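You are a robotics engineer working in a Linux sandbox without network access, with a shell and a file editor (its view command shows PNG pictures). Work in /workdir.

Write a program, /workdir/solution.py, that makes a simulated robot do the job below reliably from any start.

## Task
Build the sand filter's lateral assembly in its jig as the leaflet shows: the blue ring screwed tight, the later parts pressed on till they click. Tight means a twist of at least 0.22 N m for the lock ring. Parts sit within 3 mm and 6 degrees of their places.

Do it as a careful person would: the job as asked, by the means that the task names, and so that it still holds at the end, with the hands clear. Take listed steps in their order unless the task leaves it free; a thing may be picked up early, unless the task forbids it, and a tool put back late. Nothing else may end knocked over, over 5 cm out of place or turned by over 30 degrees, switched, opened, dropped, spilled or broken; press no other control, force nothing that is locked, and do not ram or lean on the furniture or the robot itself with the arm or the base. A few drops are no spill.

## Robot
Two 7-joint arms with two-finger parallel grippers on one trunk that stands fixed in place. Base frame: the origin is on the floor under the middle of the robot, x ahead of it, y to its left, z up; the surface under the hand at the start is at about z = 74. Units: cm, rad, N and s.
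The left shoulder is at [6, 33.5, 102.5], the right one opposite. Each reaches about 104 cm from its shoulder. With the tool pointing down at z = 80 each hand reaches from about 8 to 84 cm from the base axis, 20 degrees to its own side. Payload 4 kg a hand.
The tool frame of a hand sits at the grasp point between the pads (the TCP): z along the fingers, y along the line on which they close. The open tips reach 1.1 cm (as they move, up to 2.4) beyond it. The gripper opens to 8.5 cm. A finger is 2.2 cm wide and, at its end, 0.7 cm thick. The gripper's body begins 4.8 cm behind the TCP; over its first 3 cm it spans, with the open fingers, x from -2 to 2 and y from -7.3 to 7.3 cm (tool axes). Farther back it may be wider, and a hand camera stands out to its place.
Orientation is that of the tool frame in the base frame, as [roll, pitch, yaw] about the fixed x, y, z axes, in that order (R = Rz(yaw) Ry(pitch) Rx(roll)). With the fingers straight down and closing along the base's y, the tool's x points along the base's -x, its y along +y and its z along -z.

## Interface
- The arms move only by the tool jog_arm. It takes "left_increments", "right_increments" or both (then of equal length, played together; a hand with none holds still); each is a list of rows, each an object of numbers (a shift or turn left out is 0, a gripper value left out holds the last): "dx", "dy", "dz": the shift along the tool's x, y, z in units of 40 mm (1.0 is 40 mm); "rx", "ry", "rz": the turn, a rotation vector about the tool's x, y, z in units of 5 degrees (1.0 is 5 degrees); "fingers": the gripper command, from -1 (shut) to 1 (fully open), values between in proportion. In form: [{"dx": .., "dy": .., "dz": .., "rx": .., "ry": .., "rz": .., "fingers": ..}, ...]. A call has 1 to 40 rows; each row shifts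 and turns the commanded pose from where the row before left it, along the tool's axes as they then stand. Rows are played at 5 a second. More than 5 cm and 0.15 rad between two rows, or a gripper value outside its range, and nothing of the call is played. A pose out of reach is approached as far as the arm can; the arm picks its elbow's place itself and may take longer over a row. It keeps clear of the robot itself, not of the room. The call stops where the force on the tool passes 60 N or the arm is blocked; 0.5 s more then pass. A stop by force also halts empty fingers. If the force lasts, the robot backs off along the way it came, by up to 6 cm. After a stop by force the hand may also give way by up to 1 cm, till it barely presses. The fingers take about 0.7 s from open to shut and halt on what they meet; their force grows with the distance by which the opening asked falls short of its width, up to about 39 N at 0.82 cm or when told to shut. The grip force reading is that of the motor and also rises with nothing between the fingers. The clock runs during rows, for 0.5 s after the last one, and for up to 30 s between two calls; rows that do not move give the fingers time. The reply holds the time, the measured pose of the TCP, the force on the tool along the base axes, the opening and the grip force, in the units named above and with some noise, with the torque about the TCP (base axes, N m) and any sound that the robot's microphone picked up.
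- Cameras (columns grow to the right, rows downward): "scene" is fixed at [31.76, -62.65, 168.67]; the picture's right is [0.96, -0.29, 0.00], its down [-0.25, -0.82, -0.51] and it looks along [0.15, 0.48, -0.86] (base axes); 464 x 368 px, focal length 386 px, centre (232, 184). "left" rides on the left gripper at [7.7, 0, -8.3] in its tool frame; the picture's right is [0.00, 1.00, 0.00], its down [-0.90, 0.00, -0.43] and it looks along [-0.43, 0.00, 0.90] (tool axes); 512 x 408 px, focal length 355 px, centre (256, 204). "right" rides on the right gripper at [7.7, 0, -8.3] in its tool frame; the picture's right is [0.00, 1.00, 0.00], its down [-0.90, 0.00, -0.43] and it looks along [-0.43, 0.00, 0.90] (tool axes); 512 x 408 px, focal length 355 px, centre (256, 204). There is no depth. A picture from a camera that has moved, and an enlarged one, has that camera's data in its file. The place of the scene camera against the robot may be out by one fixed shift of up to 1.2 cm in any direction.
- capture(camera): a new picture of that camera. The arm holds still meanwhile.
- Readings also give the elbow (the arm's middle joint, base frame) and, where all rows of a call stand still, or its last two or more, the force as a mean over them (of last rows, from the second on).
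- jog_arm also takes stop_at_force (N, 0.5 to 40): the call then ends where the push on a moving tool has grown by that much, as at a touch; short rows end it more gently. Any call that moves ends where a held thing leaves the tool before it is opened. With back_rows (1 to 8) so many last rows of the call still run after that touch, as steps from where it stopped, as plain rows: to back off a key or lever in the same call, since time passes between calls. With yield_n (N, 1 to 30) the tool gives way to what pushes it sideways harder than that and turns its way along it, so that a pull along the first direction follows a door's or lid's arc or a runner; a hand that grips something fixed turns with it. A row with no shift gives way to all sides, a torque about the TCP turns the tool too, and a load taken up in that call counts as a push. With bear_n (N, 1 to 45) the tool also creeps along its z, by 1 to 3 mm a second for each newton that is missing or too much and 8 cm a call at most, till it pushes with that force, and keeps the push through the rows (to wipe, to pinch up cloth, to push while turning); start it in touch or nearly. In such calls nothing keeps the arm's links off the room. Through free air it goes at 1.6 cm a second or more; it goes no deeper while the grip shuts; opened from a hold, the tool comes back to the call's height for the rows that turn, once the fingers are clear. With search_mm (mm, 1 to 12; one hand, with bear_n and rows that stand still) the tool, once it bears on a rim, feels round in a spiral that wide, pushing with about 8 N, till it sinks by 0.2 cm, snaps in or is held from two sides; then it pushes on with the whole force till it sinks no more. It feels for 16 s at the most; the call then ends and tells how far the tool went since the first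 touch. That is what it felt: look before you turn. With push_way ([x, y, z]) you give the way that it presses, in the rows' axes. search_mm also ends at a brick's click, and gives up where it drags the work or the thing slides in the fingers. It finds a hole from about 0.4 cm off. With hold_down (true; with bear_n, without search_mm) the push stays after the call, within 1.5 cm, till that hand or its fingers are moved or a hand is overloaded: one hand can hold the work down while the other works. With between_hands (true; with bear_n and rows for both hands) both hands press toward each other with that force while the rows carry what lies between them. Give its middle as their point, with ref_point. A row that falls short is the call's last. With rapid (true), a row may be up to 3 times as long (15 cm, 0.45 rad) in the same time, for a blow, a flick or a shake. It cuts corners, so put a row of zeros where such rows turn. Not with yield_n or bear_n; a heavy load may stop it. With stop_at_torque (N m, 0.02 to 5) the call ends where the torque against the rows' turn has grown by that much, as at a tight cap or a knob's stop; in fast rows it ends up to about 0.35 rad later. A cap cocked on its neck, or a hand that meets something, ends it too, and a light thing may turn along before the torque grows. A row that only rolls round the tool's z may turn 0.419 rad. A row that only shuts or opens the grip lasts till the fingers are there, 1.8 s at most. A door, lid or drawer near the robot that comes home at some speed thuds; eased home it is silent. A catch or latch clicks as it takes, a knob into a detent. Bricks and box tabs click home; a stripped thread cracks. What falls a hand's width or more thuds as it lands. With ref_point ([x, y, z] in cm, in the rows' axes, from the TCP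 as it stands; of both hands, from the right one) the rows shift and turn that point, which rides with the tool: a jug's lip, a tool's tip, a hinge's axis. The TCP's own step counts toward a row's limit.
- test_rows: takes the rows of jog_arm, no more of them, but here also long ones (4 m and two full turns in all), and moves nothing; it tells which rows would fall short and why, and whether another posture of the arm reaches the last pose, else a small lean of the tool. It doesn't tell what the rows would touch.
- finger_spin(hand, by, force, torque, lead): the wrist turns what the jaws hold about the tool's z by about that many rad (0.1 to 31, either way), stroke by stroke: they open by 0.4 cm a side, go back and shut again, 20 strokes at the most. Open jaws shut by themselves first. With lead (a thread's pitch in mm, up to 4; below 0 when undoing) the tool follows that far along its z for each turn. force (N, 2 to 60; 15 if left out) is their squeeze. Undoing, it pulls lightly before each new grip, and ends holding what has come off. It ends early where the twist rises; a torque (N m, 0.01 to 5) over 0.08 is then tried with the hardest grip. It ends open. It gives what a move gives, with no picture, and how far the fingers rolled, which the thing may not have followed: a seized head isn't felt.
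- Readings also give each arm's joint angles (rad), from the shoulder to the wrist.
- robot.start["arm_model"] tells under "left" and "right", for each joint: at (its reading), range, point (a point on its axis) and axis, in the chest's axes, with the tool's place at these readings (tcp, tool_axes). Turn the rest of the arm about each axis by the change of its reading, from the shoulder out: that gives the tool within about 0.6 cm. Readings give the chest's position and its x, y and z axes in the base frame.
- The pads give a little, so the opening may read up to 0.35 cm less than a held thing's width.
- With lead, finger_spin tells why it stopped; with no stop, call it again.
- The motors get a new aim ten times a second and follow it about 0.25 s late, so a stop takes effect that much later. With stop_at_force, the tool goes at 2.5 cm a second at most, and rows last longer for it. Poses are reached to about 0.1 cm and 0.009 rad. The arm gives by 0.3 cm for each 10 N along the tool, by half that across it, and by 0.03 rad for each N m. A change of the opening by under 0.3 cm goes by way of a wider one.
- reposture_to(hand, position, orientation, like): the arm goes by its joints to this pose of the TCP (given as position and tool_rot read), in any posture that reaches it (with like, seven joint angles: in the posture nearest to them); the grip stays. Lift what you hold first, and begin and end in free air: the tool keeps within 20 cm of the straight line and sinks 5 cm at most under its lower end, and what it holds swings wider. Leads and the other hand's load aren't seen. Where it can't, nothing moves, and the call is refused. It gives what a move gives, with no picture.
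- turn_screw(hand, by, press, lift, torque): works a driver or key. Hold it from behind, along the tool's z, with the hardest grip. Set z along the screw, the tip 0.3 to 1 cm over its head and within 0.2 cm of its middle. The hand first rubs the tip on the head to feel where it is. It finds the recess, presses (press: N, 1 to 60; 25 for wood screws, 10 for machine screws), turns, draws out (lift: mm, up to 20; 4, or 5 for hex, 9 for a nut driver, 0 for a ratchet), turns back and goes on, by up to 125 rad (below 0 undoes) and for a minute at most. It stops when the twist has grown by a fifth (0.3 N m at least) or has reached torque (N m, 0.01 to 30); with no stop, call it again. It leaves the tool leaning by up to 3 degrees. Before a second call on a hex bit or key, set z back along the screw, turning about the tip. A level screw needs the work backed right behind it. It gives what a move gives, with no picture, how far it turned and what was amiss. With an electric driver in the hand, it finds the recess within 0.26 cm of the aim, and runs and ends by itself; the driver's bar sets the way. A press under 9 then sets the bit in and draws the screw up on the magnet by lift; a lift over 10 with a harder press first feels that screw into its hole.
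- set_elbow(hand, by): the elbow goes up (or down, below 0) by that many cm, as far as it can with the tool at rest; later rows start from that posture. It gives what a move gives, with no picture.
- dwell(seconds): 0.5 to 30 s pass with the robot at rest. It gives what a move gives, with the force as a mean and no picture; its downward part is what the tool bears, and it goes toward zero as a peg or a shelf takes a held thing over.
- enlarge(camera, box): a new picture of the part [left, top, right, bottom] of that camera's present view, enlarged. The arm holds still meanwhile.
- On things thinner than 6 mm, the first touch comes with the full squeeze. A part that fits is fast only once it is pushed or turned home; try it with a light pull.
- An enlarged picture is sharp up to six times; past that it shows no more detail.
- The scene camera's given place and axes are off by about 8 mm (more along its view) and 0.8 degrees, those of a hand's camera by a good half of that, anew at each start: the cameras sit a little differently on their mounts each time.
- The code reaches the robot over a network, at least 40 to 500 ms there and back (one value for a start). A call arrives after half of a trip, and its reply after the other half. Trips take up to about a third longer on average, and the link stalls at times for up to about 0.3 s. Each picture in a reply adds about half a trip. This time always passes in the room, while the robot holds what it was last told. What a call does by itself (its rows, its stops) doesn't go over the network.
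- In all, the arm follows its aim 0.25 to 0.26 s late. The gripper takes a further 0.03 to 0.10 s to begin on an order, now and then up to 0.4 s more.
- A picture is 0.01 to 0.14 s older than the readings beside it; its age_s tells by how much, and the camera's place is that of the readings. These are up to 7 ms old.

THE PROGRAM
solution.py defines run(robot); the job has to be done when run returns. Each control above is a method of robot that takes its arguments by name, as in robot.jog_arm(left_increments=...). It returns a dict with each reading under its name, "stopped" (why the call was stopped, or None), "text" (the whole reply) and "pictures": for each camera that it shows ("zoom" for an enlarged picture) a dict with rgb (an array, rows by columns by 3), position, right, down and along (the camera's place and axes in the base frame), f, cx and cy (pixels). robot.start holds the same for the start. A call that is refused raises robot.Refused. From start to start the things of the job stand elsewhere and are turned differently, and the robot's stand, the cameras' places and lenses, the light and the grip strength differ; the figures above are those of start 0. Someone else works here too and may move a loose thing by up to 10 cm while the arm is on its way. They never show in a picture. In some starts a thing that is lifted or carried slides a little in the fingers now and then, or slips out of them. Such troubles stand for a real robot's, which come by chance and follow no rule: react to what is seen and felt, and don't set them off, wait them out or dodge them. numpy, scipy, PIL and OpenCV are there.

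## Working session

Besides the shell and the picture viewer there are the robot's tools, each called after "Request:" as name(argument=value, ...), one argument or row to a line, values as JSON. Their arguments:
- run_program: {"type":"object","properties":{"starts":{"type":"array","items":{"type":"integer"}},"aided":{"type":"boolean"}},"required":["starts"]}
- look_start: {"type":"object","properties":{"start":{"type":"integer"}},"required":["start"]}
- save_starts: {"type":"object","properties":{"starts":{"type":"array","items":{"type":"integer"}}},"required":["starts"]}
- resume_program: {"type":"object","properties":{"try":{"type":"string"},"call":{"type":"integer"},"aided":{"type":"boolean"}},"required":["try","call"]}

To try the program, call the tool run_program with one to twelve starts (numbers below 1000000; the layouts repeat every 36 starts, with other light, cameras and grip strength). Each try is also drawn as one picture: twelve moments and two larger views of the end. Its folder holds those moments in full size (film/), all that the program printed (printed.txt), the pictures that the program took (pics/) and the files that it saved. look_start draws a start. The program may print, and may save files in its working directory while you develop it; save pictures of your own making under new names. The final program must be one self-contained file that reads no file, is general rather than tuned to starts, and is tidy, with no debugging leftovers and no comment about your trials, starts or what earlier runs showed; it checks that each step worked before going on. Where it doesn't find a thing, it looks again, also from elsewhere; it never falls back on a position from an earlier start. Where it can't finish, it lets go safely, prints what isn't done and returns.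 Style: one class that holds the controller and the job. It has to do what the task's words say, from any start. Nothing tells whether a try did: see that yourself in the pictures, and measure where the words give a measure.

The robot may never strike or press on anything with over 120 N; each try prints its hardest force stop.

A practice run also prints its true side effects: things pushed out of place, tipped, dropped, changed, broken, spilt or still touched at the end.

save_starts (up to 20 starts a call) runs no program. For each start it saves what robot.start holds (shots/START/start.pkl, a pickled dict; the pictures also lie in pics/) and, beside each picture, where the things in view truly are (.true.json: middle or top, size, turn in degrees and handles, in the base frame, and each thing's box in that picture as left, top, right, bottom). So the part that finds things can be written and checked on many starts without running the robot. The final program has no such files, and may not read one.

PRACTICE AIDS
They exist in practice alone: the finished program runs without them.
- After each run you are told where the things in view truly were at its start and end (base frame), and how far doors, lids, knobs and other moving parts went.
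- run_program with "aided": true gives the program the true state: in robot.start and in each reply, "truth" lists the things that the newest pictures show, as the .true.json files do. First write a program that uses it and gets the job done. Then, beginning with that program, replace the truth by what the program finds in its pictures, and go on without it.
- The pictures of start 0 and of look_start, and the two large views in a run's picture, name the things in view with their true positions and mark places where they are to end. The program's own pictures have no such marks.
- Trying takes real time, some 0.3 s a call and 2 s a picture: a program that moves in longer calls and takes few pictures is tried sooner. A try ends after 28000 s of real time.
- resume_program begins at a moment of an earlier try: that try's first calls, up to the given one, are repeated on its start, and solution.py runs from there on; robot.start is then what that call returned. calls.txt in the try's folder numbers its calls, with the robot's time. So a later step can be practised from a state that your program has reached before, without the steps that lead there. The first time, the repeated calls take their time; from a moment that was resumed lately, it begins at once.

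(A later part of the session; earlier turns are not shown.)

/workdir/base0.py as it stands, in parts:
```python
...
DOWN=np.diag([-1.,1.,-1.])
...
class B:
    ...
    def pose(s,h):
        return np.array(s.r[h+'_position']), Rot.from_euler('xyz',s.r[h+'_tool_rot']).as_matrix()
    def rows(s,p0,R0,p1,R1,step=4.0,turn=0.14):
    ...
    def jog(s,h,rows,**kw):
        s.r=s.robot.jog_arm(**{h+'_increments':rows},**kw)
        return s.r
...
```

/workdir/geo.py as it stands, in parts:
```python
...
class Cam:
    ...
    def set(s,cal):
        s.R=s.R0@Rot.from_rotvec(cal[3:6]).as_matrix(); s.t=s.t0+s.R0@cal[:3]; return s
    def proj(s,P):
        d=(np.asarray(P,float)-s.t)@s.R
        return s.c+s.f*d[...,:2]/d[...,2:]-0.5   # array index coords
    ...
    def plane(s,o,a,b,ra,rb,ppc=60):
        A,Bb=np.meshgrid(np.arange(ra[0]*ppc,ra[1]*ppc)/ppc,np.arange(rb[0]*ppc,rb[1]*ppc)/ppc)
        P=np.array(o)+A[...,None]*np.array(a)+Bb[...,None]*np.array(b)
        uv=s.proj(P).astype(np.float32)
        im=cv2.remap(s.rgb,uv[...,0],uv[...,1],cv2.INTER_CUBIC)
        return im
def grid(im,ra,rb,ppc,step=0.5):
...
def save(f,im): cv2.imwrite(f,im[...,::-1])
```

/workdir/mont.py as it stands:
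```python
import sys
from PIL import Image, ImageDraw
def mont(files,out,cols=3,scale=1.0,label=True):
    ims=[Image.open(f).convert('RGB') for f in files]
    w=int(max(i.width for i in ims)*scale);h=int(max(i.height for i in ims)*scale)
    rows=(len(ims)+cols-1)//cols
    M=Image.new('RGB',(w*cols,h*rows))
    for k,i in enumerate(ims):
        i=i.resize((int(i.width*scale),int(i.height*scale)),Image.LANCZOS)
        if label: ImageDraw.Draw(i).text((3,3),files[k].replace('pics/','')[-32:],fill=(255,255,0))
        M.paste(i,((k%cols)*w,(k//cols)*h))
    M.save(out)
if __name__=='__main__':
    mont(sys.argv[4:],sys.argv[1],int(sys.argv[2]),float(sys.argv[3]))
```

Request:
run_program(
  starts=[0],
  aided=true,
)

```text
start 0: the program ran to its end; ended at 75 s after 79 calls; force stops 0; side effects: none; picture: runs/007_start0/film.png
truly, at the start (base frame, cm): slotted lateral middle [36.8, 36.1, 75.2], turned 98.0 degrees; slotted lateral middle [30.4, -5.5, 75.2], turned -83.0 degrees; slotted lateral middle [34.9, 11.4, 75.2], turned 176.0 degrees; slotted lateral middle [49.7, 34.8, 75.2], turned -164.0 degrees; slotted lateral middle [36.3, -31.0, 76.1], turned -90.0 degrees; slotted lateral middle [36.3, -20.7, 75.2], turned 171.0 degrees; slotted lateral middle [69.0, -16.0, 75.2], turned -115.0 degrees; slotted lateral middle [38.8, -44.3, 75.2], turned -109.0 degrees; hub cover middle [64.3, 20.6, 74.9], turned -49.0 degrees; lock ring middle [68.2, -3.4, 74.8], turned -27.0 degrees; standpipe middle [50.5, -25.9, 84.4], turned 6.0 degrees; air bleed tube middle [63.8, -28.4, 82.0], turned -58.0 degrees; bleed screen middle [46.4, -42.2, 75.3], turned 30.0 degrees; diffuser cup middle [56.3, -44.2, 76.5], turned 174.0 degrees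; sand shield middle [69.3, 40.1, 75.4], turned -133.0 degrees; filter hub middle [49.5, -5.5, 78.5], turned -90.0 degrees
truly, at the end (base frame, cm): slotted lateral middle [36.8, 36.1, 75.2], turned 98.0 degrees; slotted lateral middle [30.4, -5.5, 75.2], turned -83.0 degrees; slotted lateral middle [34.9, 11.4, 75.2], turned 176.0 degrees; slotted lateral middle [49.7, 34.8, 75.2], turned -164.0 degrees; slotted lateral middle [36.3, -31.0, 76.1], turned -90.0 degrees; slotted lateral middle [36.3, -20.7, 75.2], turned 171.0 degrees; slotted lateral middle [69.0, -16.0, 75.2], turned -115.0 degrees; slotted lateral middle [38.8, -44.3, 75.2], turned -109.0 degrees; hub cover middle [64.3, 20.6, 74.9], turned -49.0 degrees; standpipe middle [50.5, -25.9, 84.4], turned 6.0 degrees; air bleed tube middle [63.8, -28.4, 82.0], turned -58.0 degrees; bleed screen middle [46.4, -42.2, 75.3], turned 30.0 degrees; diffuser cup middle [56.3, -44.2, 76.5], turned 174.0 degrees; sand shield middle [69.3, 40.1, 75.4], turned -133.0 degrees; sample tube middle [45.5, 50.0, 77.8], turned -90.0 degrees; stirrer middle [54.5, 53.5, 79.2], turned -90.0 degrees
aches the last pose from here)', 'truth': [{'name': 'slotted lateral', 'centre': [36.8, 36.1, 75.2], 'size': [10.9, 2.6, 2.6], 'yaw': 98.0, 'tilt': 1, 'foot_top_z': [73.9, 76.6]}, {'name': 'slotted lateral', 'centre': [30.4, -5.5, 75.2], 'size': [10.9, 2.6, 2.6], 'yaw': -83.0, 'tilt': 144, 'foot_top_z': [73.4, 77.1]}, {'name': 'slotted lateral', 'centre': [34.9, 11.4, 75.2], 'size': [10.9, 2.6, 2.6], 'yaw': 176.0, 'tilt': 1, 'foot_top_z': [73.9, 76.6]}, {'name': 'slotted lateral', 'centre': [49.7, 34.8, 75.2], 'size': [10.9, 2.6, 2.6], 'yaw': -164.0, 'tilt': 1, 'foot_top_z': [73.9, 76.6]}, {'name': 'slotted lateral', 'centre':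 [36.3, -31.0, 76.1], 'size': [10.9, 2.6, 2.6], 'yaw': -90.0, 'tilt': 1, 'foot_top_z': [74.8, 77.5]}, {'name': 'slotted lateral', 'centre': [36.3, -20.7, 75.2], 'size': [10.9, 2.6, 2.6], 'yaw': 171.0, 'tilt': 1, 'foot_top_z': [73.9, 76.6]}, {'name': 'slotted lateral', 'centre': [69.0, -16.0, 75.2], 'size': [10.9, 2.6, 2.6], 'yaw': -115.0, 'tilt': 1, 'foot_top_z': [73.9, 76.6]}, {'name': 'slotted lateral', 'centre': [38.8, -44.3, 75.2], 'size': [10.9, 2.6, 2.6], 'yaw': -109.0, 'tilt': 1, 'foot_top_z': [73.9, 76.6]}, {'name': 'hub cover', 'centre': [64.3, 20.6, 74.9], 'size': [11.9, 11.9, 1.8], 'yaw': -49.0, 'tilt': 0, 'foot_top_z': [74.0, 75.8]}, {'name': 'lock ring', 'centre': [68.2, -3.4, 74.8], 'size': [5.8, 5.8, 1.6], 'yaw': -27.0, 'tilt': 0, 'foot_top_z': [74.0, 75.6]}, {'name': 'standpipe', 'centre': [50.5, -25.9, 84.4], 'size': [3.8, 3.8, 19.0], 'yaw': 6.0, 'tilt': 0, 'foot_top_z': [74.9, 93.9]}, {'name': 'air bleed tube', 'centre': [63.8, -28.4, 82.0], 'size': [1.2, 1.2, 12.5], 'yaw': -58.0, 'tilt': 0, 'foot_top_z': [75.8, 88.3]}, {'name': 'bleed screen', 'centre': [46.4, -42.2, 75.3], 'size': [1.6, 1.6, 2.6], 'yaw': 30.0, 'tilt': 0, 'foot_top_z': [74.0, 76.6]}, {'name': 'diffuser cup', 'centre': [56.3, -44.2, 76.5], 'size': [5.6, 5.6, 5.0], 'yaw': 174.0, 'tilt': 0, 'foot_top_z': [74.0, 79.0]}, {'name': 'sand shield', 'centre': [69.3, 40.1, 75.4], 'size': [5.6, 5.6, 2.8], 'yaw': -133.0, 'tilt': 0, 'foot_top_z': [74.0, 76.8]}, {'name': 'filter hub', 'centre': [49.5, -5.5, 78.5], 'size': [11.9, 11.9, 6.6], 'yaw': -90.0, 'tilt': 0, 'foot_top_z': [75.2, 81.8]}], 'pictures': {}}
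right move [ 40.75 -42.2   84.85] err [ 0.01 -0.3   2.24] None
right move [ 58.4  -34.55  93.78] err [-0.58 -0.64  0.48] None
right move [ 59.75 -33.01  94.09] err [-1.64 -1.73  0.15] None
0.5 6.48 0.1 71.5
0 4.2 0.1 72.7
-0.5 2.15 0.1 73.9
-1 0.0 29.0 75.0
```

```bash
cd /workdir; python3 - <<'EOF'
from geo import *
V=pickle.load(open('runs/007_start0/views.pkl','rb'))
ims=[v['zoom']['rgb'] if 'zoom' in v else v['full']['rgb'] for v in V if v['name']!='hub']
ims=[cv2.resize(i,(384,306),interpolation=cv2.INTER_AREA) for i in ims]; ims+= [ims[0]*0]*(15-len(ims))
save('v/a.png',np.vstack([np.hstack(ims[i:i+5]) for i in (0,5,10)]))
EOF
```

```text
(no output)
```

View /workdir/v/a.png

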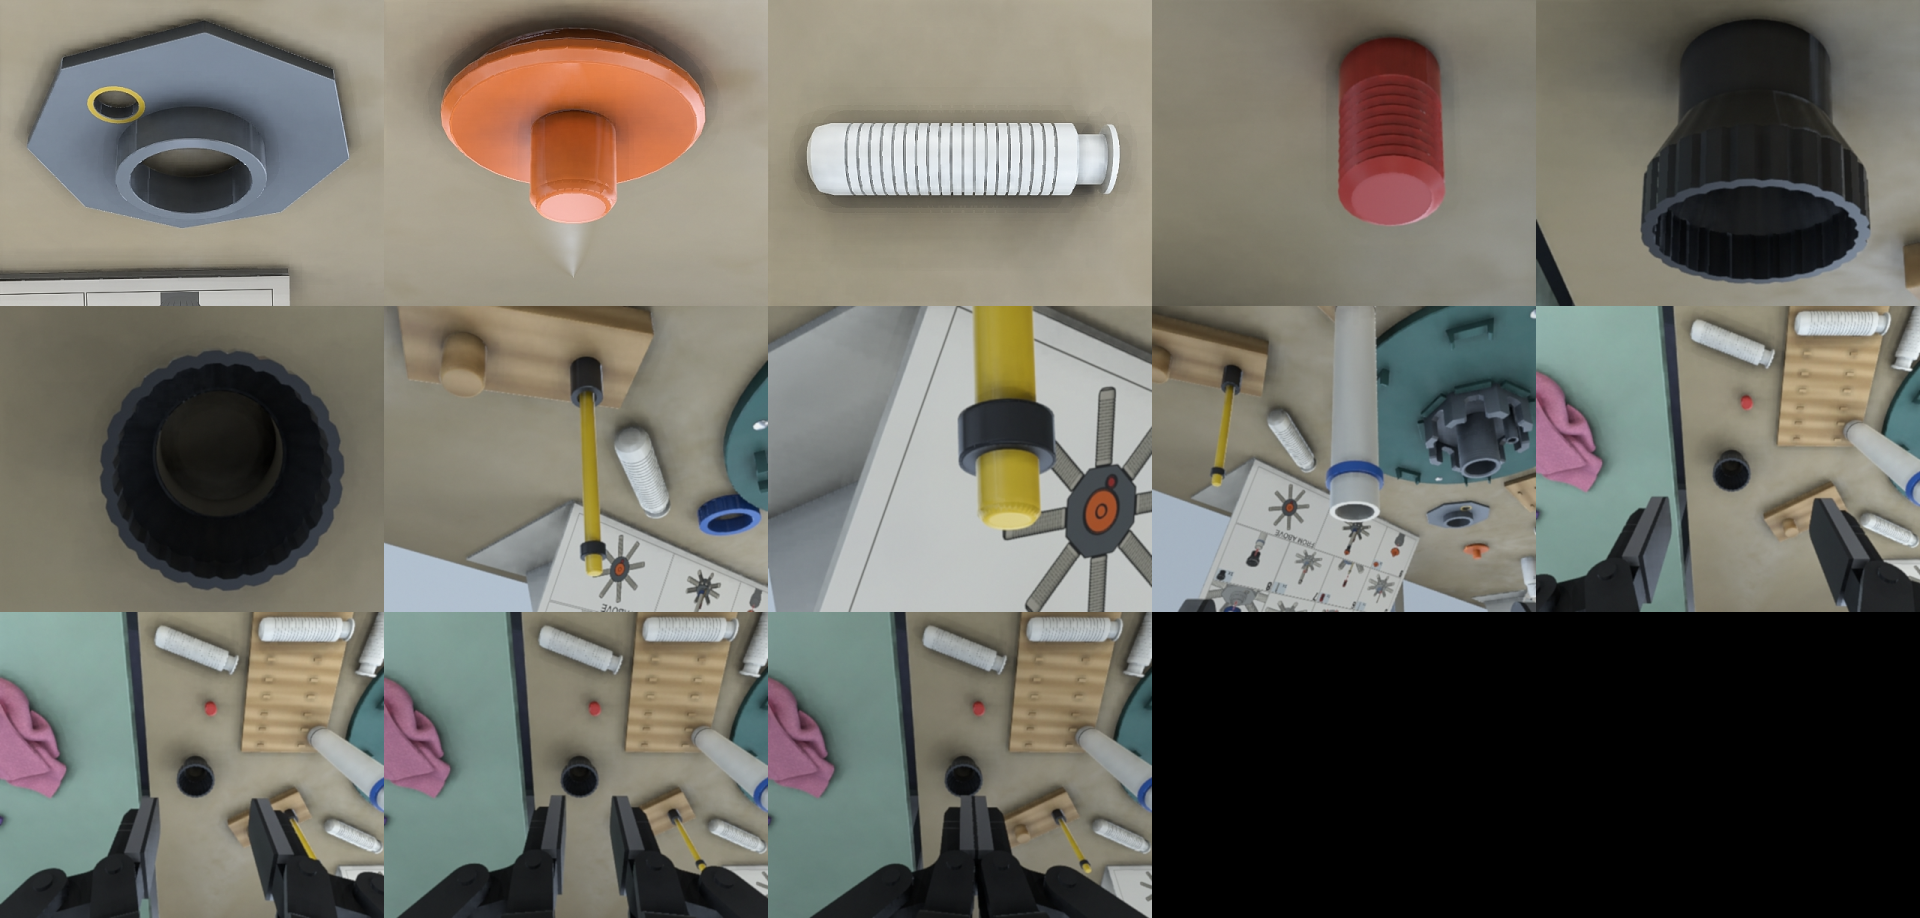

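```bash
cd /workdir && head -9 runs/007_start0/printed.txt | cut -c1-900 | sed 's/.truth.*//' ; cat > cal2.py <<'EOF'
from geo import *
def calib(cams,x,ws=(14,10,6,4,3,3)):
    G=[gaussian_filter(c.rgb.astype(float).mean(2),1.0) for c in cams]
    a=np.linspace(0,2*np.pi,72,endpoint=False); U=np.c_[np.cos(a),np.sin(a),0*a]
    def circ(x): return [(x[6:9],2.096,-1),(x[6:9],1.637,1),(x[6:9]+[-3.7*np.cos(x[9]),-3.7*np.sin(x[9]),-1.97],0.615,-1),(x[6:9]+[-3.7*np.cos(x[9]),-3.7*np.sin(x[9]),-1.97],.432,1)]
    for w in ws:
        obs=[]
        for i,c in enumerate(cams):
            c.set(x[:6])
            for k,(o,r,sg) in enumerate(circ(x)):
                p=c.proj(o+r*U); T=c.proj(o+r*U+0.01*np.c_[-U[:,1],U[:,0],0*a])-p
                n=np.c_[T[:,1],-T[:,0]]; n/=np.linalg.norm(n,axis=1)[:,None]; n*=np.sign(((c.proj(o+1.1*r*U)-p)*n).sum(1))[:,None]
                ts=np.arange(-w,w+.01,.1)
                q=p[:,None]+ts[None,:,None]*n[:,None]
                pr=map_coordinates(G[i],[q[...,1],q[...,0]],order=3)
                g=sg*np.gradient(pr,axis=1)*10; j=g.argmax(1); ok=(g.max(1)>4)&(j>0)&(j<len(ts)-1)
                obs.append((i,k,ok,q[np.arange(72),j],n))
        def res(x):
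            C=circ(x)
            for c in cams:c.set(x[:6])
            return np.concatenate([((cams[i].proj(C[k][0]+C[k][1]*U)-q)*n).sum(1)[ok] for i,k,ok,q,n in obs])
        s=least_squares(res,x,loss='cauchy',f_scale=w/8); x=s.x
    print(x.round(4),np.median(abs(s.fun)),len(s.fun))
    return x
if __name__=='__main__':
    V=[v for v in pickle.load(open('runs/007_start0/views.pkl','rb')) if v['name']=='hub']
    x=calib([Cam(v['zoom']) for v in V],np.r_[np.zeros(6),49.55,-5.5,81.8,0],ws=(25,25,14,10,6,4,3,3))
    np.save('cal0_right.npy',x)
EOF
python3 cal2.py; cat > m2.py <<'EOF'
from geo import *
V=pickle.load(open('runs/007_start0/views.pkl','rb'))
cal={h:np.load(f'cal0_{h}.npy')[:6] for h in ('left','right')}
def get(n,k=0,w='zoom'):
    v=[v for v in V if v['name']==n][k]; return Cam(v[w],cal[v['h']])
def side(c,o,ra,rb,ppc):
    o=np.array(o,float); d=o-c.t; d[2]=0; d/=np.linalg.norm(d)
    return grid(c.plane(o,[d[1],-d[0],0],[0,0,-1],ra,rb,ppc),ra,rb,ppc)
a=np.radians(-164)
ims=[grid(get('lat').plane([49.7,34.8,75.2],[np.cos(a),np.sin(a),0],[-np.sin(a),np.cos(a),0],(-6,6),(-1.5,1.5),120),(-6,6),(-1.5,1.5),120)]
r2=[side(get('tubetop'),[63.8,-28.4,88.3],(-1,1),(-1,3),120),side(get('screen'),[46.4,-42.2,74],(-1.25,1.25),(-3.5,0.5),120),side(get('cup'),[56.3,-44.2,74],(-3.5,3.5),(-7,1),60),side(get('pipe'),[50.5,-25.9,93.9],(-2.5,2.5),(-1,5),80)]
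r2=np.hstack(r2); W=1440
r2=np.pad(r2,((0,0),(0,W-r2.shape[1]),(0,0)))
save('v/a.png',np.vstack(ims+[r2]))
EOF
python3 m2.py
```

```text
    1.7 [-0.12  0.02  0.15] [-3.138, 0.0, 3.141]
    2.4 [-0.12  0.    0.14] [-3.142, 0.0, 3.142]
    3.2 [-0.12  0.    0.14] [-3.142, 0.0, 3.142]
    4.0 [-0.12  0.    0.15] [-3.142, 0.0, 3.142]
    4.7 [ 0.03  0.07 -0.09] [-3.142, 0.0, 3.142]
    5.5 [ 0.01  0.06 -0.06] [-3.142, 0.0, 3.142]
    6.2 [ 0.1   0.03 -0.04] [-3.142, 0.0, 3.142]
{'stopped': None, 'text': 'left hand would fall short: row 2, 3 (row 2: joint 7 at its end (1 is at the shoulder); short by 13.9 cm and 0.0 rad; no clear posture reaches the last pose from here)', 'left hand would fall short': 'row 2, 3 (row 2: joint 7 at its end (1 is at the shoulder); short by 13.9 cm and 0.0 rad; no clear posture reaches the last pose from here)', 
right move [ 40.75 -42.2   84.85] err [ 0.01 -0.3   2.24] None
[-4.98400e-01  1.29100e-01  2.25800e-01  2.20000e-03 -7.30000e-03
 -9.90000e-03  4.95627e+01 -5.48030e+00  8.17532e+01  7.00000e-04] 0.31188905717672044 1415
```

View /workdir/v/a.png

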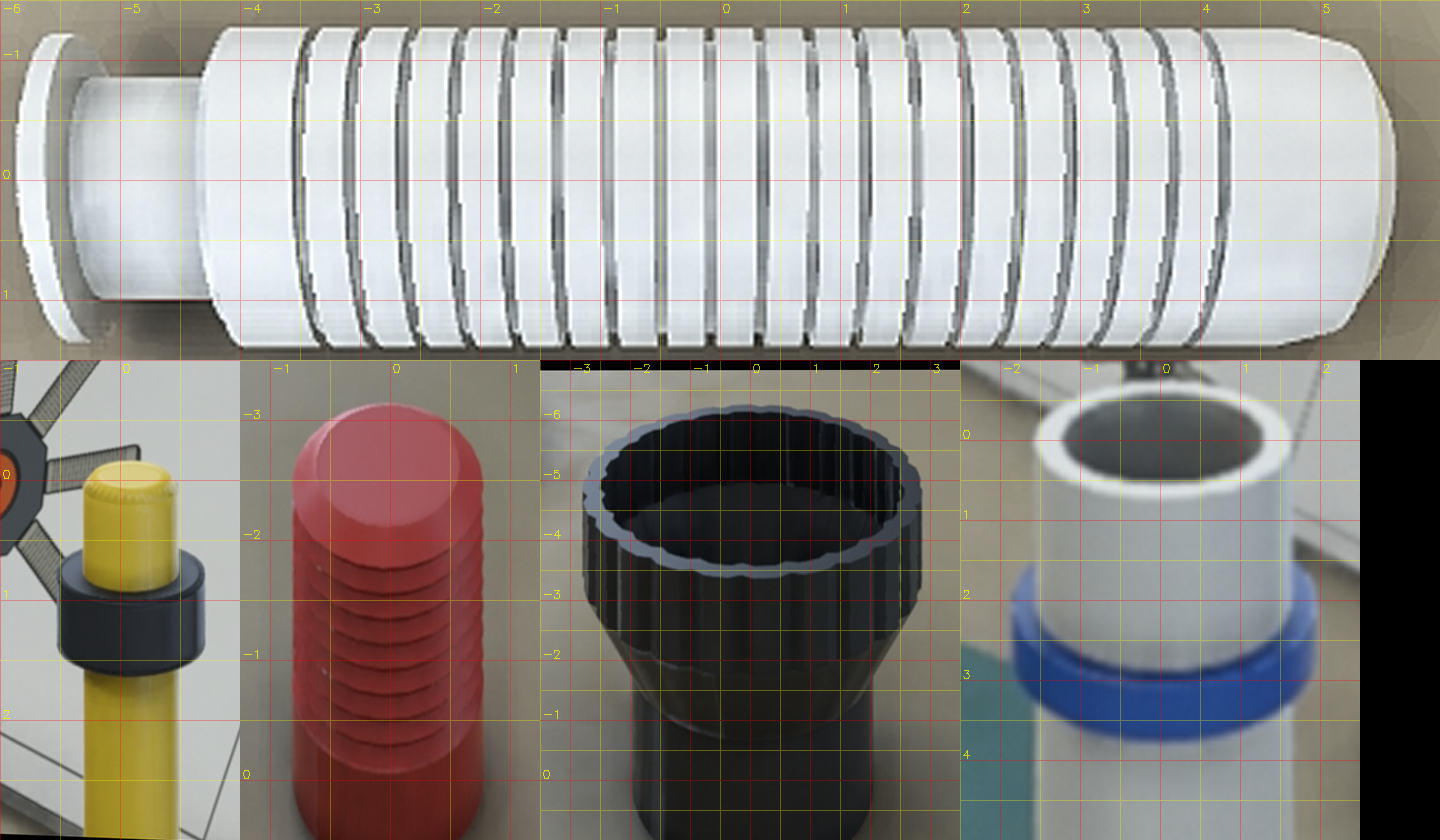

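```bash
cd /workdir
cat base0.py > solution.py; cat >> solution.py <<'EOF'
def run(robot):
    b=B(robot); rng=np.random.default_rng(0); h='left'
    cmd,R=b.pose(h); R=DOWN
    def mv(d,n=1,z=0,**kw):
        nonlocal cmd
        d=np.array(d,float); cmd=cmd+d; l=R.T@d/4/n
        b.jog(h,[dict(dx=l[0],dy=l[1],dz=l[2])]*n+[{}]*z,**kw)
        p,Rm=b.pose(h); print(d.round(2),n,z,'e',(p-cmd).round(2),(Rot.from_matrix(Rm@R.T).as_rotvec()*1000).round(0),b.r['clock'],b.r['left_wrist_force'])
    mv([5,-5,-10],4); mv([0,0,0])
    for i in range(4): mv([0.05,0,0])
    for i in range(4): mv([0,0,-0.5])
    mv([0,0,-2],4);mv([0,0,2],4);mv([0,0,-2],4);mv([0,0,-2],4,2)
    for i in range(3): mv([0,0,-1],2,stop_at_force=5)
    for i in range(6): mv(rng.normal(size=3)*0.1)
    for i in range(3): mv(rng.normal(size=3)*2*[1,1,0.3],3)
    mv([0,0,0.001]);mv([0,0,0.001]);mv([0,0,0.01])
EOF
```

```text
(no output)
```

Request:
run_program(
  starts=[0],
)

```text
start 0: the program ran to its end; ended at 28 s after 29 calls; force stops 0; side effects: none; picture: runs/008_start0/film.png
truly, at the start (base frame, cm): slotted lateral middle [36.8, 36.1, 75.2], turned 98.0 degrees; slotted lateral middle [30.4, -5.5, 75.2], turned -83.0 degrees; slotted lateral middle [34.9, 11.4, 75.2], turned 176.0 degrees; slotted lateral middle [49.7, 34.8, 75.2], turned -164.0 degrees; slotted lateral middle [36.3, -31.0, 76.1], turned -90.0 degrees; slotted lateral middle [36.3, -20.7, 75.2], turned 171.0 degrees; slotted lateral middle [69.0, -16.0, 75.2], turned -115.0 degrees; slotted lateral middle [38.8, -44.3, 75.2], turned -109.0 degrees; hub cover middle [64.3, 20.6, 74.9], turned -49.0 degrees; lock ring middle [68.2, -3.4, 74.8], turned -27.0 degrees; standpipe middle [50.5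, -25.9, 84.4], turned 6.0 degrees; air bleed tube middle [63.8, -28.4, 82.0], turned -58.0 degrees; bleed screen middle [46.4, -42.2, 75.3], turned 30.0 degrees; diffuser cup middle [56.3, -44.2, 76.5], turned 174.0 degrees; sand shield middle [69.3, 40.1, 75.4], turned -133.0 degrees; filter hub middle [49.5, -5.5, 78.5], turned -90.0 degrees
truly, at the end (base frame, cm): slotted lateral middle [36.8, 36.1, 75.2], turned 98.0 degrees; slotted lateral middle [30.4, -5.5, 75.2], turned -83.0 degrees; slotted lateral middle [34.9, 11.4, 75.2], turned 176.0 degrees; slotted lateral middle [49.7, 34.8, 75.2], turned -164.0 degrees; slotted lateral middle [36.3, -31.0, 76.1], turned -90.0 degrees; slotted lateral middle [36.3, -20.7, 75.2], turned 171.0 degrees; slotted lateral middle [69.0, -16.0, 75.2], turned -115.0 degrees; slotted lateral middle [38.8, -44.3, 75.2], turned -109.0 degrees; hub cover middle [64.3, 20.6, 74.9], turned -49.0 degrees; lock ring middle [68.2, -3.4, 74.8], turned -27.0 degrees; standpipe middle [50.5, -25.9, 84.4], turned 6.0 degrees; air bleed tube middle [63.8, -28.4, 82.0], turned -58.0 degrees; bleed screen middle [46.4, -42.2, 75.3], turned 30.0 degrees; diffuser cup middle [56.3, -44.2, 76.5], turned 174.0 degrees; sand shield middle [69.3, 40.1, 75.4], turned -133.0 degrees; lateral board middle [43.5, 20.0, 74.6], turned -90.0 degrees
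[  5.  -5. -10.] 4 0 e [0.1  0.02 0.12] [ 2.  2. -0.] 1.4 [0.1, 0.4, 0.0]
[0. 0. 0.] 1 0 e [0.06 0.03 0.12] [-1.  0. -0.] 2.1 [0.0, 0.6, 0.8]
[0.05 0.   0.  ] 1 0 e [0.1  0.   0.13] [-1.  0. -0.] 2.9 [0.1, 0.5, 0.0]
[0.05 0.   0.  ] 1 0 e [0.05 0.   0.13] [-1.  0. -0.] 3.7 [0.0, 0.5, 0.8]
[0.05 0.   0.  ] 1 0 e [0.03 0.1  0.01] [-1.  0. -0.] 4.5 [0.4, 0.2, 0.0]
[0.05 0.   0.  ] 1 0 e [-0.02  0.09  0.01] [-1.  0. -0.] 5.2 [0.2, 0.3, -0.5]
[ 0.   0.  -0.5] 1 0 e [0.05 0.05 0.06] [-1.  0. -0.] 6.0 [0.2, 1.0, 0.4]
[ 0.   0.  -0.5] 1 0 e [ 0.01  0.   -0.06] [-1. -0.  2.] 6.8 [0.9, -1.8, 0.2]
[ 0.   0.  -0.5] 1 0 e [ 0.02  0.01 -0.03] [-1.  0. -0.] 7.5 [0.7, -1.0, 0.0]
[ 0.   0.  -0.5] 1 0 e [ 0.04  0.01 -0.01] [-1.  0. -0.] 8.3 [0.0, 0.6, 1.4]
[ 0.  0. -2.] 4 0 e [ 0.03  0.01 -0.07] [-1.  0. -0.] 9.6 [-0.3, 0.9, 0.7]
[0. 0. 2.] 4 0 e [0.11 0.   0.06] [-2. -0.  2.] 11.0 [0.0, -0.1, -0.4]
[ 0.  0. -2.] 4 0 e [0.04 0.03 0.03] [-1.  0. -0.] 12.3 [0.4, 0.8, -0.1]
[ 0.  0. -2.] 4 2 e [ 0.03  0.03 -0.06] [-1.  0. -0.] 14.1 [0.6, 0.4, -0.3]
[ 0.  0. -1.] 2 0 e [ 0.05  0.01 -0.06] [-1.  2. -0.] 15.1 [-0.4, 0.6, 0.4]
[ 0.  0. -1.] 2 0 e [ 0.09  0.   -0.04] [-1.  0. -0.] 16.0 [-0.3, 0.4, -0.2]
[ 0.  0. -1.] 2 0 e [-0.03  0.   -0.06] [-1.  0. -0.] 17.0 [0.1, -0.7, -0.5]
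[ 0.01 -0.01  0.06] 1 0 e [-0.02  0.01 -0.08] [-1.  0. -0.] 17.7 [0.1, -0.3, -0.3]
[ 0.01 -0.05  0.04] 1 0 e [-0.05 -0.02 -0.08] [-1.  0. -0.] 18.5 [-0.3, 0.7, 0.1]
[ 0.13  0.09 -0.07] 1 0 e [ 0.05  0.04 -0.05] [-1. -0.  2.] 19.4 [0.7, 0.5, 0.1]
[-0.13 -0.06  0.  ] 1 0 e [-0.04  0.01  0.07] [-1.  0. -0.] 20.2 [-0.2, 0.0, -0.1]
[-0.23 -0.02 -0.12] 1 0 e [-0.06 -0.01 -0.04] [-1.  0. -0.] 21.0 [-0.8, -0.2, -0.1]
[-0.07 -0.05 -0.03] 1 0 e [0.03 0.05 0.01] [-1.  0. -0.] 21.7 [0.0, 0.2, -0.1]
[ 0.82  2.09 -0.08] 3 0 e [-0.01  0.06  0.04] [-1.  0. -0.] 23.0 [0.1, 0.2, 0.5]
[ 2.73 -1.33  0.21] 3 0 e [ 0.03  0.04 -0.02] [-1.  2. -0.] 24.2 [-0.5, -0.6, -0.5]
[ 1.81  0.19 -0.45] 3 0 e [0.05 0.09 0.05] [-1. -0.  2.] 25.3 [0.3, -0.8, -0.5]
[0. 0. 0.] 1 0 e [0.03 0.07 0.05] [-1.  0. -0.] 26.1 [0.1, -1.1, -0.1]
[0. 0. 0.] 1 0 e [0.03 0.07 0.06] [-1.  0. -0.] 26.9 [-0.1, 0.8, -1.0]
[0.   0.   0.01] 1 0 e [0.03 0.07 0.04] [-1.  0. -0.] 27.6 [-0.9, -0.1, 0.2]
```

```bash
cd /workdir; cat > base1.py <<'EOF'
import numpy as np
from scipy.spatial.transform import Rotation as Rot
UP=np.array([0,0,1.])
DOWN=np.diag([-1.,1.,-1.])
def unit(v): return np.asarray(v,float)/np.linalg.norm(v)
def rot(v): return Rot.from_rotvec(v).as_matrix()
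def Rz(a): return rot([0,0,a])
def Ry(a): return rot([0,a,0])
def wrap(a): return (a+np.pi)%(2*np.pi)-np.pi
def level(a): return np.array([np.cos(a),np.sin(a),0.])
def frame(az,lean=np.zeros(3)):
    "tool down, camera toward azimuth az, then leaned"
    return rot(lean)@Rz(az-np.pi)@DOWN
def split(R):
    c=np.cross(-UP,R[:,2]); n=np.linalg.norm(c)
    lean=c/n*np.arctan2(n,-R[2,2]) if n>1e-9 else np.zeros(3)
    x=rot(-lean)@R[:,0]
    return np.arctan2(x[1],x[0]),lean
class B:
    def __init__(s,robot):
        s.robot=robot; s.r=robot.start
        s.sh={h:np.array(s.r['chest position'])+s.r['arm_model'][h]['point'][1] for h in ('left','right')}
        s.aim={h:s.pose(h) for h in s.sh}
    def pose(s,h):
        return np.array(s.r[h+'_position']), Rot.from_euler('xyz',s.r[h+'_tool_rot']).as_matrix()
    def posture(s,h,p,R):
        d=p-31*R[:,2]-s.sh[h]; D=np.linalg.norm(d); u=d/D
        n=unit(np.cross(UP,u)); c=np.clip((D*D+31.45**2-42.1**2)/(2*D*31.45),-1,1)
        F=c*u-np.sqrt(1-c*c)*np.cross(u,n)
        hinge=np.cross(F,R[:,2]); bend=np.arctan2(np.linalg.norm(hinge),F@R[:,2])
        if hinge@n<0: hinge,bend=-hinge,-bend
        ref=np.cross(R[:,2],hinge)
        return D,bend,np.arctan2(ref@R[:,1],ref@R[:,0])
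    def path(s,h,p1,R1,step,turn):
        p0,R0=s.aim[h]; a0,l0=split(R0); a1,l1=split(R1)
        q=s.r[h+'_joint angles'][6]*(-1 if h=='left' else 1)
        da=wrap(a1-a0)
        ro=np.unwrap([s.posture(h,p0+(p1-p0)*t,frame(a0+da*t,l0+(l1-l0)*t))[2] for t in np.linspace(0,1,12)])
        end=ro[-1]+2*np.pi*round((q-ro[0])/(2*np.pi))
        if abs(end)>np.pi+0.05 and abs(da)+np.linalg.norm(p1-p0)/30>0.25: da-=2*np.pi*np.sign(end)
        n=int(max(1,np.ceil(np.linalg.norm(p1-p0)/step),np.ceil((abs(da)+np.linalg.norm(l1-l0))/turn)))
        return [(p0+(p1-p0)*t,frame(a0+da*t,l0+(l1-l0)*t)) for t in np.arange(1,n+1)/n]
    def play(s,h,poses,fingers=None,rest=0,**kw):
        for i in range(0,len(poses),38):
            p0,R0=s.aim[h]; rows=[]
            for p,R in poses[i:i+38]:
                d=R0.T@(p-p0)/4; w=np.degrees(Rot.from_matrix(R0.T@R).as_rotvec())/5
                rows.append(dict(zip(('dx','dy','dz','rx','ry','rz'),map(float,np.r_[d,w])))); p0,R0=p,R
            if fingers is not None: rows[0]['fingers']=float(np.clip(fingers/4.25-1,-1,1))
            s.r=s.robot.jog_arm(**{h+'_increments':rows+[{}]*rest},**kw)
            p,R=s.pose(h); e=Rot.from_matrix(R@R0.T).as_rotvec()
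            k=1 if s.r['stopped'] or np.linalg.norm(p-p0)>0.35 or np.linalg.norm(e)>0.02 else 0.3
            s.aim[h]=(p0+k*(p-p0),rot(k*e)@R0)
            if s.r['stopped']: break
        return s.r
    def move(s,h,p,R=None,step=4.0,turn=0.14,**kw):
        p=np.array(p,float)
        if R is None: R=s.aim[h][1]
        s.play(h,s.path(h,p,R,step,turn),**kw)
        p1,R1=s.pose(h)
        if s.r['stopped'] or np.linalg.norm(p1-p)>0.4: print(' ',h,'move',np.round(p,2),'err',np.round(p1-p,2),s.r['stopped'],s.r[h+'_wrist_force'])
        return s.r
    def grip(s,h,w):
        s.r=s.robot.jog_arm(**{h+'_increments':[dict(fingers=float(np.clip(w/4.25-1,-1,1)))]})
        return s.r[h+'_gripper_width']
EOF
python3 - <<'EOF'
import pickle,types
exec(open('/workdir/base1.py').read())
st=pickle.load(open('/workdir/shots/0/start.pkl','rb'))
b=B(types.SimpleNamespace(start=st))
for r in ('006','007'):
  for v in pickle.load(open(f'/workdir/runs/{r}_start0/views.pkl','rb')):
    if 'q' in v:
        D,bend,ro=b.posture(v['h'],np.array(v['pos']),Rot.from_euler('xyz',v['rot']).as_matrix())
        print(v['h'][0],round(D,1),round(bend,2),round(ro,2),'|',np.round(v['q'],2))
EOF
```

```text
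l 61.4 1.21 -2.41 | [ 0.5   0.8  -0.45  1.18  0.34  1.23  2.19]
l 65.2 1.48 -1.44 | [ 0.55  0.69 -0.24  0.98  0.15  1.48  1.35]
l 61.8 1.22 -0.31 | [ 0.74  0.76  0.03  1.18 -0.02  1.22  0.34]
l 63.0 1.43 0.79 | [ 0.91  0.6   0.27  1.12 -0.15  1.43 -0.68]
l 61.8 1.22 1.77 | [ 0.96  0.79  0.49  1.19 -0.37  1.25 -1.52]
l 47.2 0.72 1.49 | [ 1.4   0.52  0.51  1.8   0.2   0.62 -1.14]
l 72.2 1.9 -0.72 | [ 0.89  1.14 -0.03  0.44  0.28  1.87  0.71]
l 39.4 0.32 -1.5 | [ 0.85  0.44 -0.1   2.05  1.28  0.35  1.45]
l 73.7 2.09 -2.51 | [ 0.54  1.34 -0.48  0.09  0.24  2.04  2.51]
l 52.0 0.82 -2.95 | [-0.01  0.75 -0.85  1.58  0.31  0.78  2.32]
l 73.7 2.1 -2.69 | [ 0.39  1.26 -0.62  0.07  0.49  2.05  2.68]
l 71.9 1.45 -2.9 | [ 0.44  1.2  -0.58  0.44  0.57  1.47  2.77]
l 73.7 1.79 -2.91 | [ 0.46  1.34 -0.57  0.07  0.55  1.74  2.9 ]
l 59.7 1.02 3.05 | [-0.09  0.85 -0.6   1.25  0.5   1.09  2.9 ]
l 72.5 1.79 3.04 | [-0.05  1.34 -1.27  0.32  1.17  1.9   3.05]
l 64.0 1.15 2.7 | [-0.55  1.21 -1.38  1.01  1.18  1.51  3.01]
l 71.7 2.0 3.07 | [-0.14  1.32 -0.64  0.43  0.56  2.05  3.06]
l 44.7 0.73 2.77 | [-0.7   0.67 -0.98  1.84  0.7   0.91  2.85]
l 35.7 -0.29 2.53 | [ 0.87  0.62  0.7   2.19  0.71 -0.22  2.  ]
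l 35.0 -0.4 -2.95 | [ 0.35  0.7   0.8   2.2   0.95 -0.71  2.19]
l 53.1 1.12 2.43 | [ 0.91  1.    1.04  1.58  2.69 -1.13  1.45]
r 63.1 1.47 2.6 | [ 0.2   0.66 -0.7   1.09  0.41  1.52  2.34]
r 59.6 1.4 1.04 | [ 0.3   0.49 -0.36  1.27  0.17  1.41  0.92]
r 52.8 1.03 -0.6 | [ 0.59  0.55  0.    1.57 -0.    1.02 -0.58]
r 50.5 1.1 1.65 | [-0.28  0.44 -0.56  1.64 -0.19  1.03  1.43]
r 43.1 0.64 1.96 | [ 0.37  0.42 -0.57  1.92  0.82  0.76  1.69]
r 23.8 -0.26 2.55 | [-0.88  0.29 -0.5   2.53  0.52 -0.16  3.05]
r 24.8 -0.56 2.96 | [-0.64  0.42 -0.18  2.5   0.53 -0.52  3.07]
r 61.7 1.36 -2.97 | [-0.52  0.93 -0.75  1.14  0.57  1.47  2.96]
r 44.3 0.8 -1.25 | [-0.97  1.68 -2.21  1.85  1.52  1.52  3.06]
r 44.4 0.8 -1.23 | [-0.86  1.78 -2.39  1.85  1.63  1.71  3.06]
r 37.0 1.08 -1.16 | [-1.27  1.45 -2.38  2.1   1.12  1.43  2.96]
```

```bash
cd /workdir && cat > exp1.py <<'EOF'
H=np.array([49.55,-5.52,0])
def short(r): return ' | '.join(l for l in r['text'].split('\n') if not any(k in l for k in ('joint','elbow','chest','tool_rot','clock')))
def tr(b,name):
    r=b.robot.capture(camera='scene')
    print('  T',[(t['centre'],t['yaw'],t['tilt']) for t in r['truth'] if name in t['name'] and np.hypot(t['centre'][0]-H[0],t['centre'][1]-H[1])<12])
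def brief(b,h,tag=''):
    r=b.r; extra=[l for l in r['text'].split('\n') if not l.startswith(('left_','right_','chest','clock')) and 'joints allow' not in l]
    print(tag,r['clock'],r[h+'_position'],'F',r[h+'_wrist_force'],'T',r[h+'_torque'][2],'w',r[h+'_gripper_width'],r[h+'_grasp_force'],extra)
def pick(b,h,p,R,w,z=92):
    b.move(h,[p[0],p[1],z],R,fingers=w); b.move(h,[p[0],p[1],p[2]+3]); b.move(h,p,step=0.5,stop_at_force=8)
    b.grip(h,0); brief(b,h,'grip'); b.move(h,[p[0],p[1],p[2]+3],step=1);b.move(h,[p[0],p[1],z]); b.robot.capture(camera=h)
def run(robot):
    b=B(robot); h='left'
    b.move('right',[38,-45,112],frame(2.2))
    for (x,y,yaw),slot in (((49.7,34.8,-164),112.5),((34.9,11.4,176),157.5)):
        pick(b,h,[x,y,76.55],frame(np.radians(yaw+180)),4.5,86)
        a=np.radians(slot); p=H+9.73*level(a)
        b.move(h,p+[0,0,86],frame(a+np.pi)); b.move(h,p+[0,0,82]); robot.capture(camera=h)
        b.move(h,p+[0,0,77.5],step=0.25,stop_at_force=4); brief(b,h,'down'); robot.capture(camera=h)
        b.grip(h,4.5); b.move(h,p+[0,0,88]); robot.capture(camera=h); tr(b,'lateral')
    # cover: hole direction = yaw-90
    az=np.radians(-49-90)
    pick(b,h,[64.3,20.6,76.65],frame(az),7.5,88)
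    b.move(h,H+[0,0,88],frame(np.pi)); b.move(h,H+[0,0,85]);robot.capture(camera=h)
    b.move(h,H+[0,0,80],step=0.25,stop_at_force=5); brief(b,h,'cover'); robot.capture(camera=h)
    b.grip(h,7); b.move(h,H+[0,0,92]); robot.capture(camera=h); tr(b,'cover')
    pick(b,h,[68.2,-3.4,76.3],frame(np.radians(0)),7.5,88)
    b.move(h,H+[0,0,88],frame(0)); b.move(h,H+[0,0,85]);robot.capture(camera=h)
    b.move(h,H+[0,0,82],step=0.25,stop_at_force=5); brief(b,h,'ring'); robot.capture(camera=h); tr(b,'ring')
    for i in range(3):
        b.r=robot.finger_spin(hand=h,by=6,force=20,torque=0.3,lead=3); brief(b,h,'spin'); tr(b,'ring')
EOF
cat base1.py exp1.py > solution.py
```

```text
(no output)
```

Request:
run_program(
  starts=[0],
  aided=true,
)

```text
start 0: the program ran to its end; ended at 96 s after 68 calls; force stops 0; side effects: lat hub was pushed out of place; picture: runs/009_start0/film.png
truly, at the start (base frame, cm): slotted lateral middle [36.8, 36.1, 75.2], turned 98.0 degrees; slotted lateral middle [30.4, -5.5, 75.2], turned -83.0 degrees; slotted lateral middle [34.9, 11.4, 75.2], turned 176.0 degrees; slotted lateral middle [49.7, 34.8, 75.2], turned -164.0 degrees; slotted lateral middle [36.3, -31.0, 76.1], turned -90.0 degrees; slotted lateral middle [36.3, -20.7, 75.2], turned 171.0 degrees; slotted lateral middle [69.0, -16.0, 75.2], turned -115.0 degrees; slotted lateral middle [38.8, -44.3, 75.2], turned -109.0 degrees; hub cover middle [64.3, 20.6, 74.9], turned -49.0 degrees; lock ring middle [68.2, -3.4, 74.8], turned -27.0 degrees; standpipe middle [50.5, -25.9, 84.4], turned 6.0 degrees; air bleed tube middle [63.8, -28.4, 82.0], turned -58.0 degrees; bleed screen middle [46.4, -42.2, 75.3], turned 30.0 degrees; diffuser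 cup middle [56.3, -44.2, 76.5], turned 174.0 degrees; sand shield middle [69.3, 40.1, 75.4], turned -133.0 degrees; filter hub middle [49.5, -5.5, 78.5], turned -90.0 degrees
truly, at the end (base frame, cm): slotted lateral middle [36.8, 36.1, 75.2], turned 98.0 degrees; slotted lateral middle [30.4, -5.5, 75.2], turned -83.0 degrees; slotted lateral middle [76.8, -7.8, 77.4], turned -30.0 degrees; slotted lateral middle [71.6, -12.3, 77.2], turned -69.0 degrees; slotted lateral middle [36.3, -31.0, 76.1], turned -90.0 degrees; slotted lateral middle [36.3, -20.7, 75.2], turned 171.0 degrees; slotted lateral middle [68.4, -15.7, 75.2], turned -106.0 degrees; slotted lateral middle [38.8, -44.3, 75.2], turned -109.0 degrees; standpipe middle [50.5, -25.9, 84.4], turned 6.0 degrees; air bleed tube middle [63.8, -28.4, 82.0], turned -58.0 degrees; bleed screen middle [46.4, -42.2, 75.3], turned 30.0 degrees; diffuser cup middle [56.3, -44.2, 76.5], turned 174.0 degrees; sand shield middle [69.3, 40.1, 75.4], turned -133.0 degrees; filter hub middle [68.2, -3.4, 78.9], turned 88.0 degrees; lateral board middle [43.3, 19.3, 74.6], turned -88.0 degrees; lateral board middle [43.5, -31.0, 74.6], turned -90.0 degrees
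es on the row's line, as far along as the tool got [-1.4, 0.1, 1.3]
grip 30.3 [34.97, 11.44, 77.27] F [-0.5, 0.1, 4.6] T -0.02 w 2.57 39.2 []
  left move [40.56 -1.8  77.5 ] err [-0.02 -0.03  1.66] stopped in row 14 (left hand): the force on the tool changed by as much as was asked; the commanded pose now lies on the row's line, as far along as the tool got [-0.4, 0.6, 0.4]
down 38.4 [40.54, -1.83, 79.16] F [-0.4, 0.6, 0.4] T -0.02 w 2.57 39.0 ["stopped in row 14 (left hand): the force on the tool changed by as much as was asked; the commanded pose now lies on the row's line, as far along as the tool got"]
  T [([40.5, -1.8, 77.1], 157.0, 1), ([45.9, 3.5, 77.1], 113.0, 1)]
grip 48.9 [64.38, 20.56, 76.89] F [1.0, -0.4, 2.4] T 0.02 w 0.0 29.3 []
  left move [64.3  20.6  79.65] err [-0.07 -0.02 -2.12] stopped in row 3 (left hand): the held thing left the tool; the commanded pose is now the measured one [0.4, -0.4, 1.5]
  left move [49.55 -5.52 80.  ] err [-0.14  0.06  0.55] stopped in row 20 (left hand): the force on the tool changed by as much as was asked; the commanded pose now lies on the row's line, as far along as the tool got [-0.4, 0.3, 1.6]
cover 59.0 [49.41, -5.46, 80.55] F [-0.4, 0.3, 1.6] T -0.01 w 0.0 31.2 ["stopped in row 20 (left hand): the force on the tool changed by as much as was asked; the commanded pose now lies on the row's line, as far along as the tool got"]
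  T []
  left move [68.2 -3.4 79.3] err [0.25 0.1  1.68] None [-0.8, 2.1, 18.3]
  left move [68.2 -3.4 76.3] err [0.21 0.09 4.69] stopped in row 3 (left hand): the force on the tool changed by as much as was asked; the commanded pose now lies on the row's line, as far along as the tool got [-0.3, 1.2, 2.4]
grip 79.5 [68.31, -3.27, 80.98] F [-1.3, 0.6, 0.5] T 0.0 w 0.01 23.1 []
  left move [68.2 -3.4 79.3] err [0.1  0.12 1.65] None [-1.5, 4.1, 20.1]
  left move [68.2 -3.4 88. ] err [-0.02 -0.11 -1.58] None [0.3, 0.5, -0.2]
ring 89.4 [49.46, -5.74, 82.07] F [0.2, -0.1, 0.4] T 0.0 w 0.01 23.6 []
  T []
spin 91.7 [49.46, -5.74, 82.07] F [0.2, -0.4, 0.6] T -0.01 w 0.01 23.5 ['fingers rolled: 0.0', 'strokes: 0', 'stopped: the jaws are shut, and hold nothing']
  T []
spin 93.8 [49.46, -5.74, 82.07] F [-0.4, -0.3, 0.1] T 0.0 w 0.01 24.2 ['fingers rolled: 0.0', 'strokes: 0', 'stopped: the jaws are shut, and hold nothing']
  T []
spin 96.0 [49.46, -5.74, 82.07] F [-0.6, 0.2, 0.0] T -0.01 w 0.01 24.1 ['fingers rolled: 0.0', 'strokes: 0', 'stopped: the jaws are shut, and hold nothing']
  T []
```

```bash
cd /workdir; python3 mont.py v/a.png 5 0.7 $(ls runs/009_start0/pics/*_left.png | tail -n +2); tail -12 runs/009_start0/calls.txt
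```

```text
57 84.8 s jog_arm
58 86.4 s jog_arm
59 86.4 s capture
60 89.4 s jog_arm
61 89.5 s capture
62 89.6 s capture
63 91.7 s finger_spin
64 91.8 s capture
65 93.8 s finger_spin
66 93.9 s capture
67 96.0 s finger_spin
68 96.0 s capture
```

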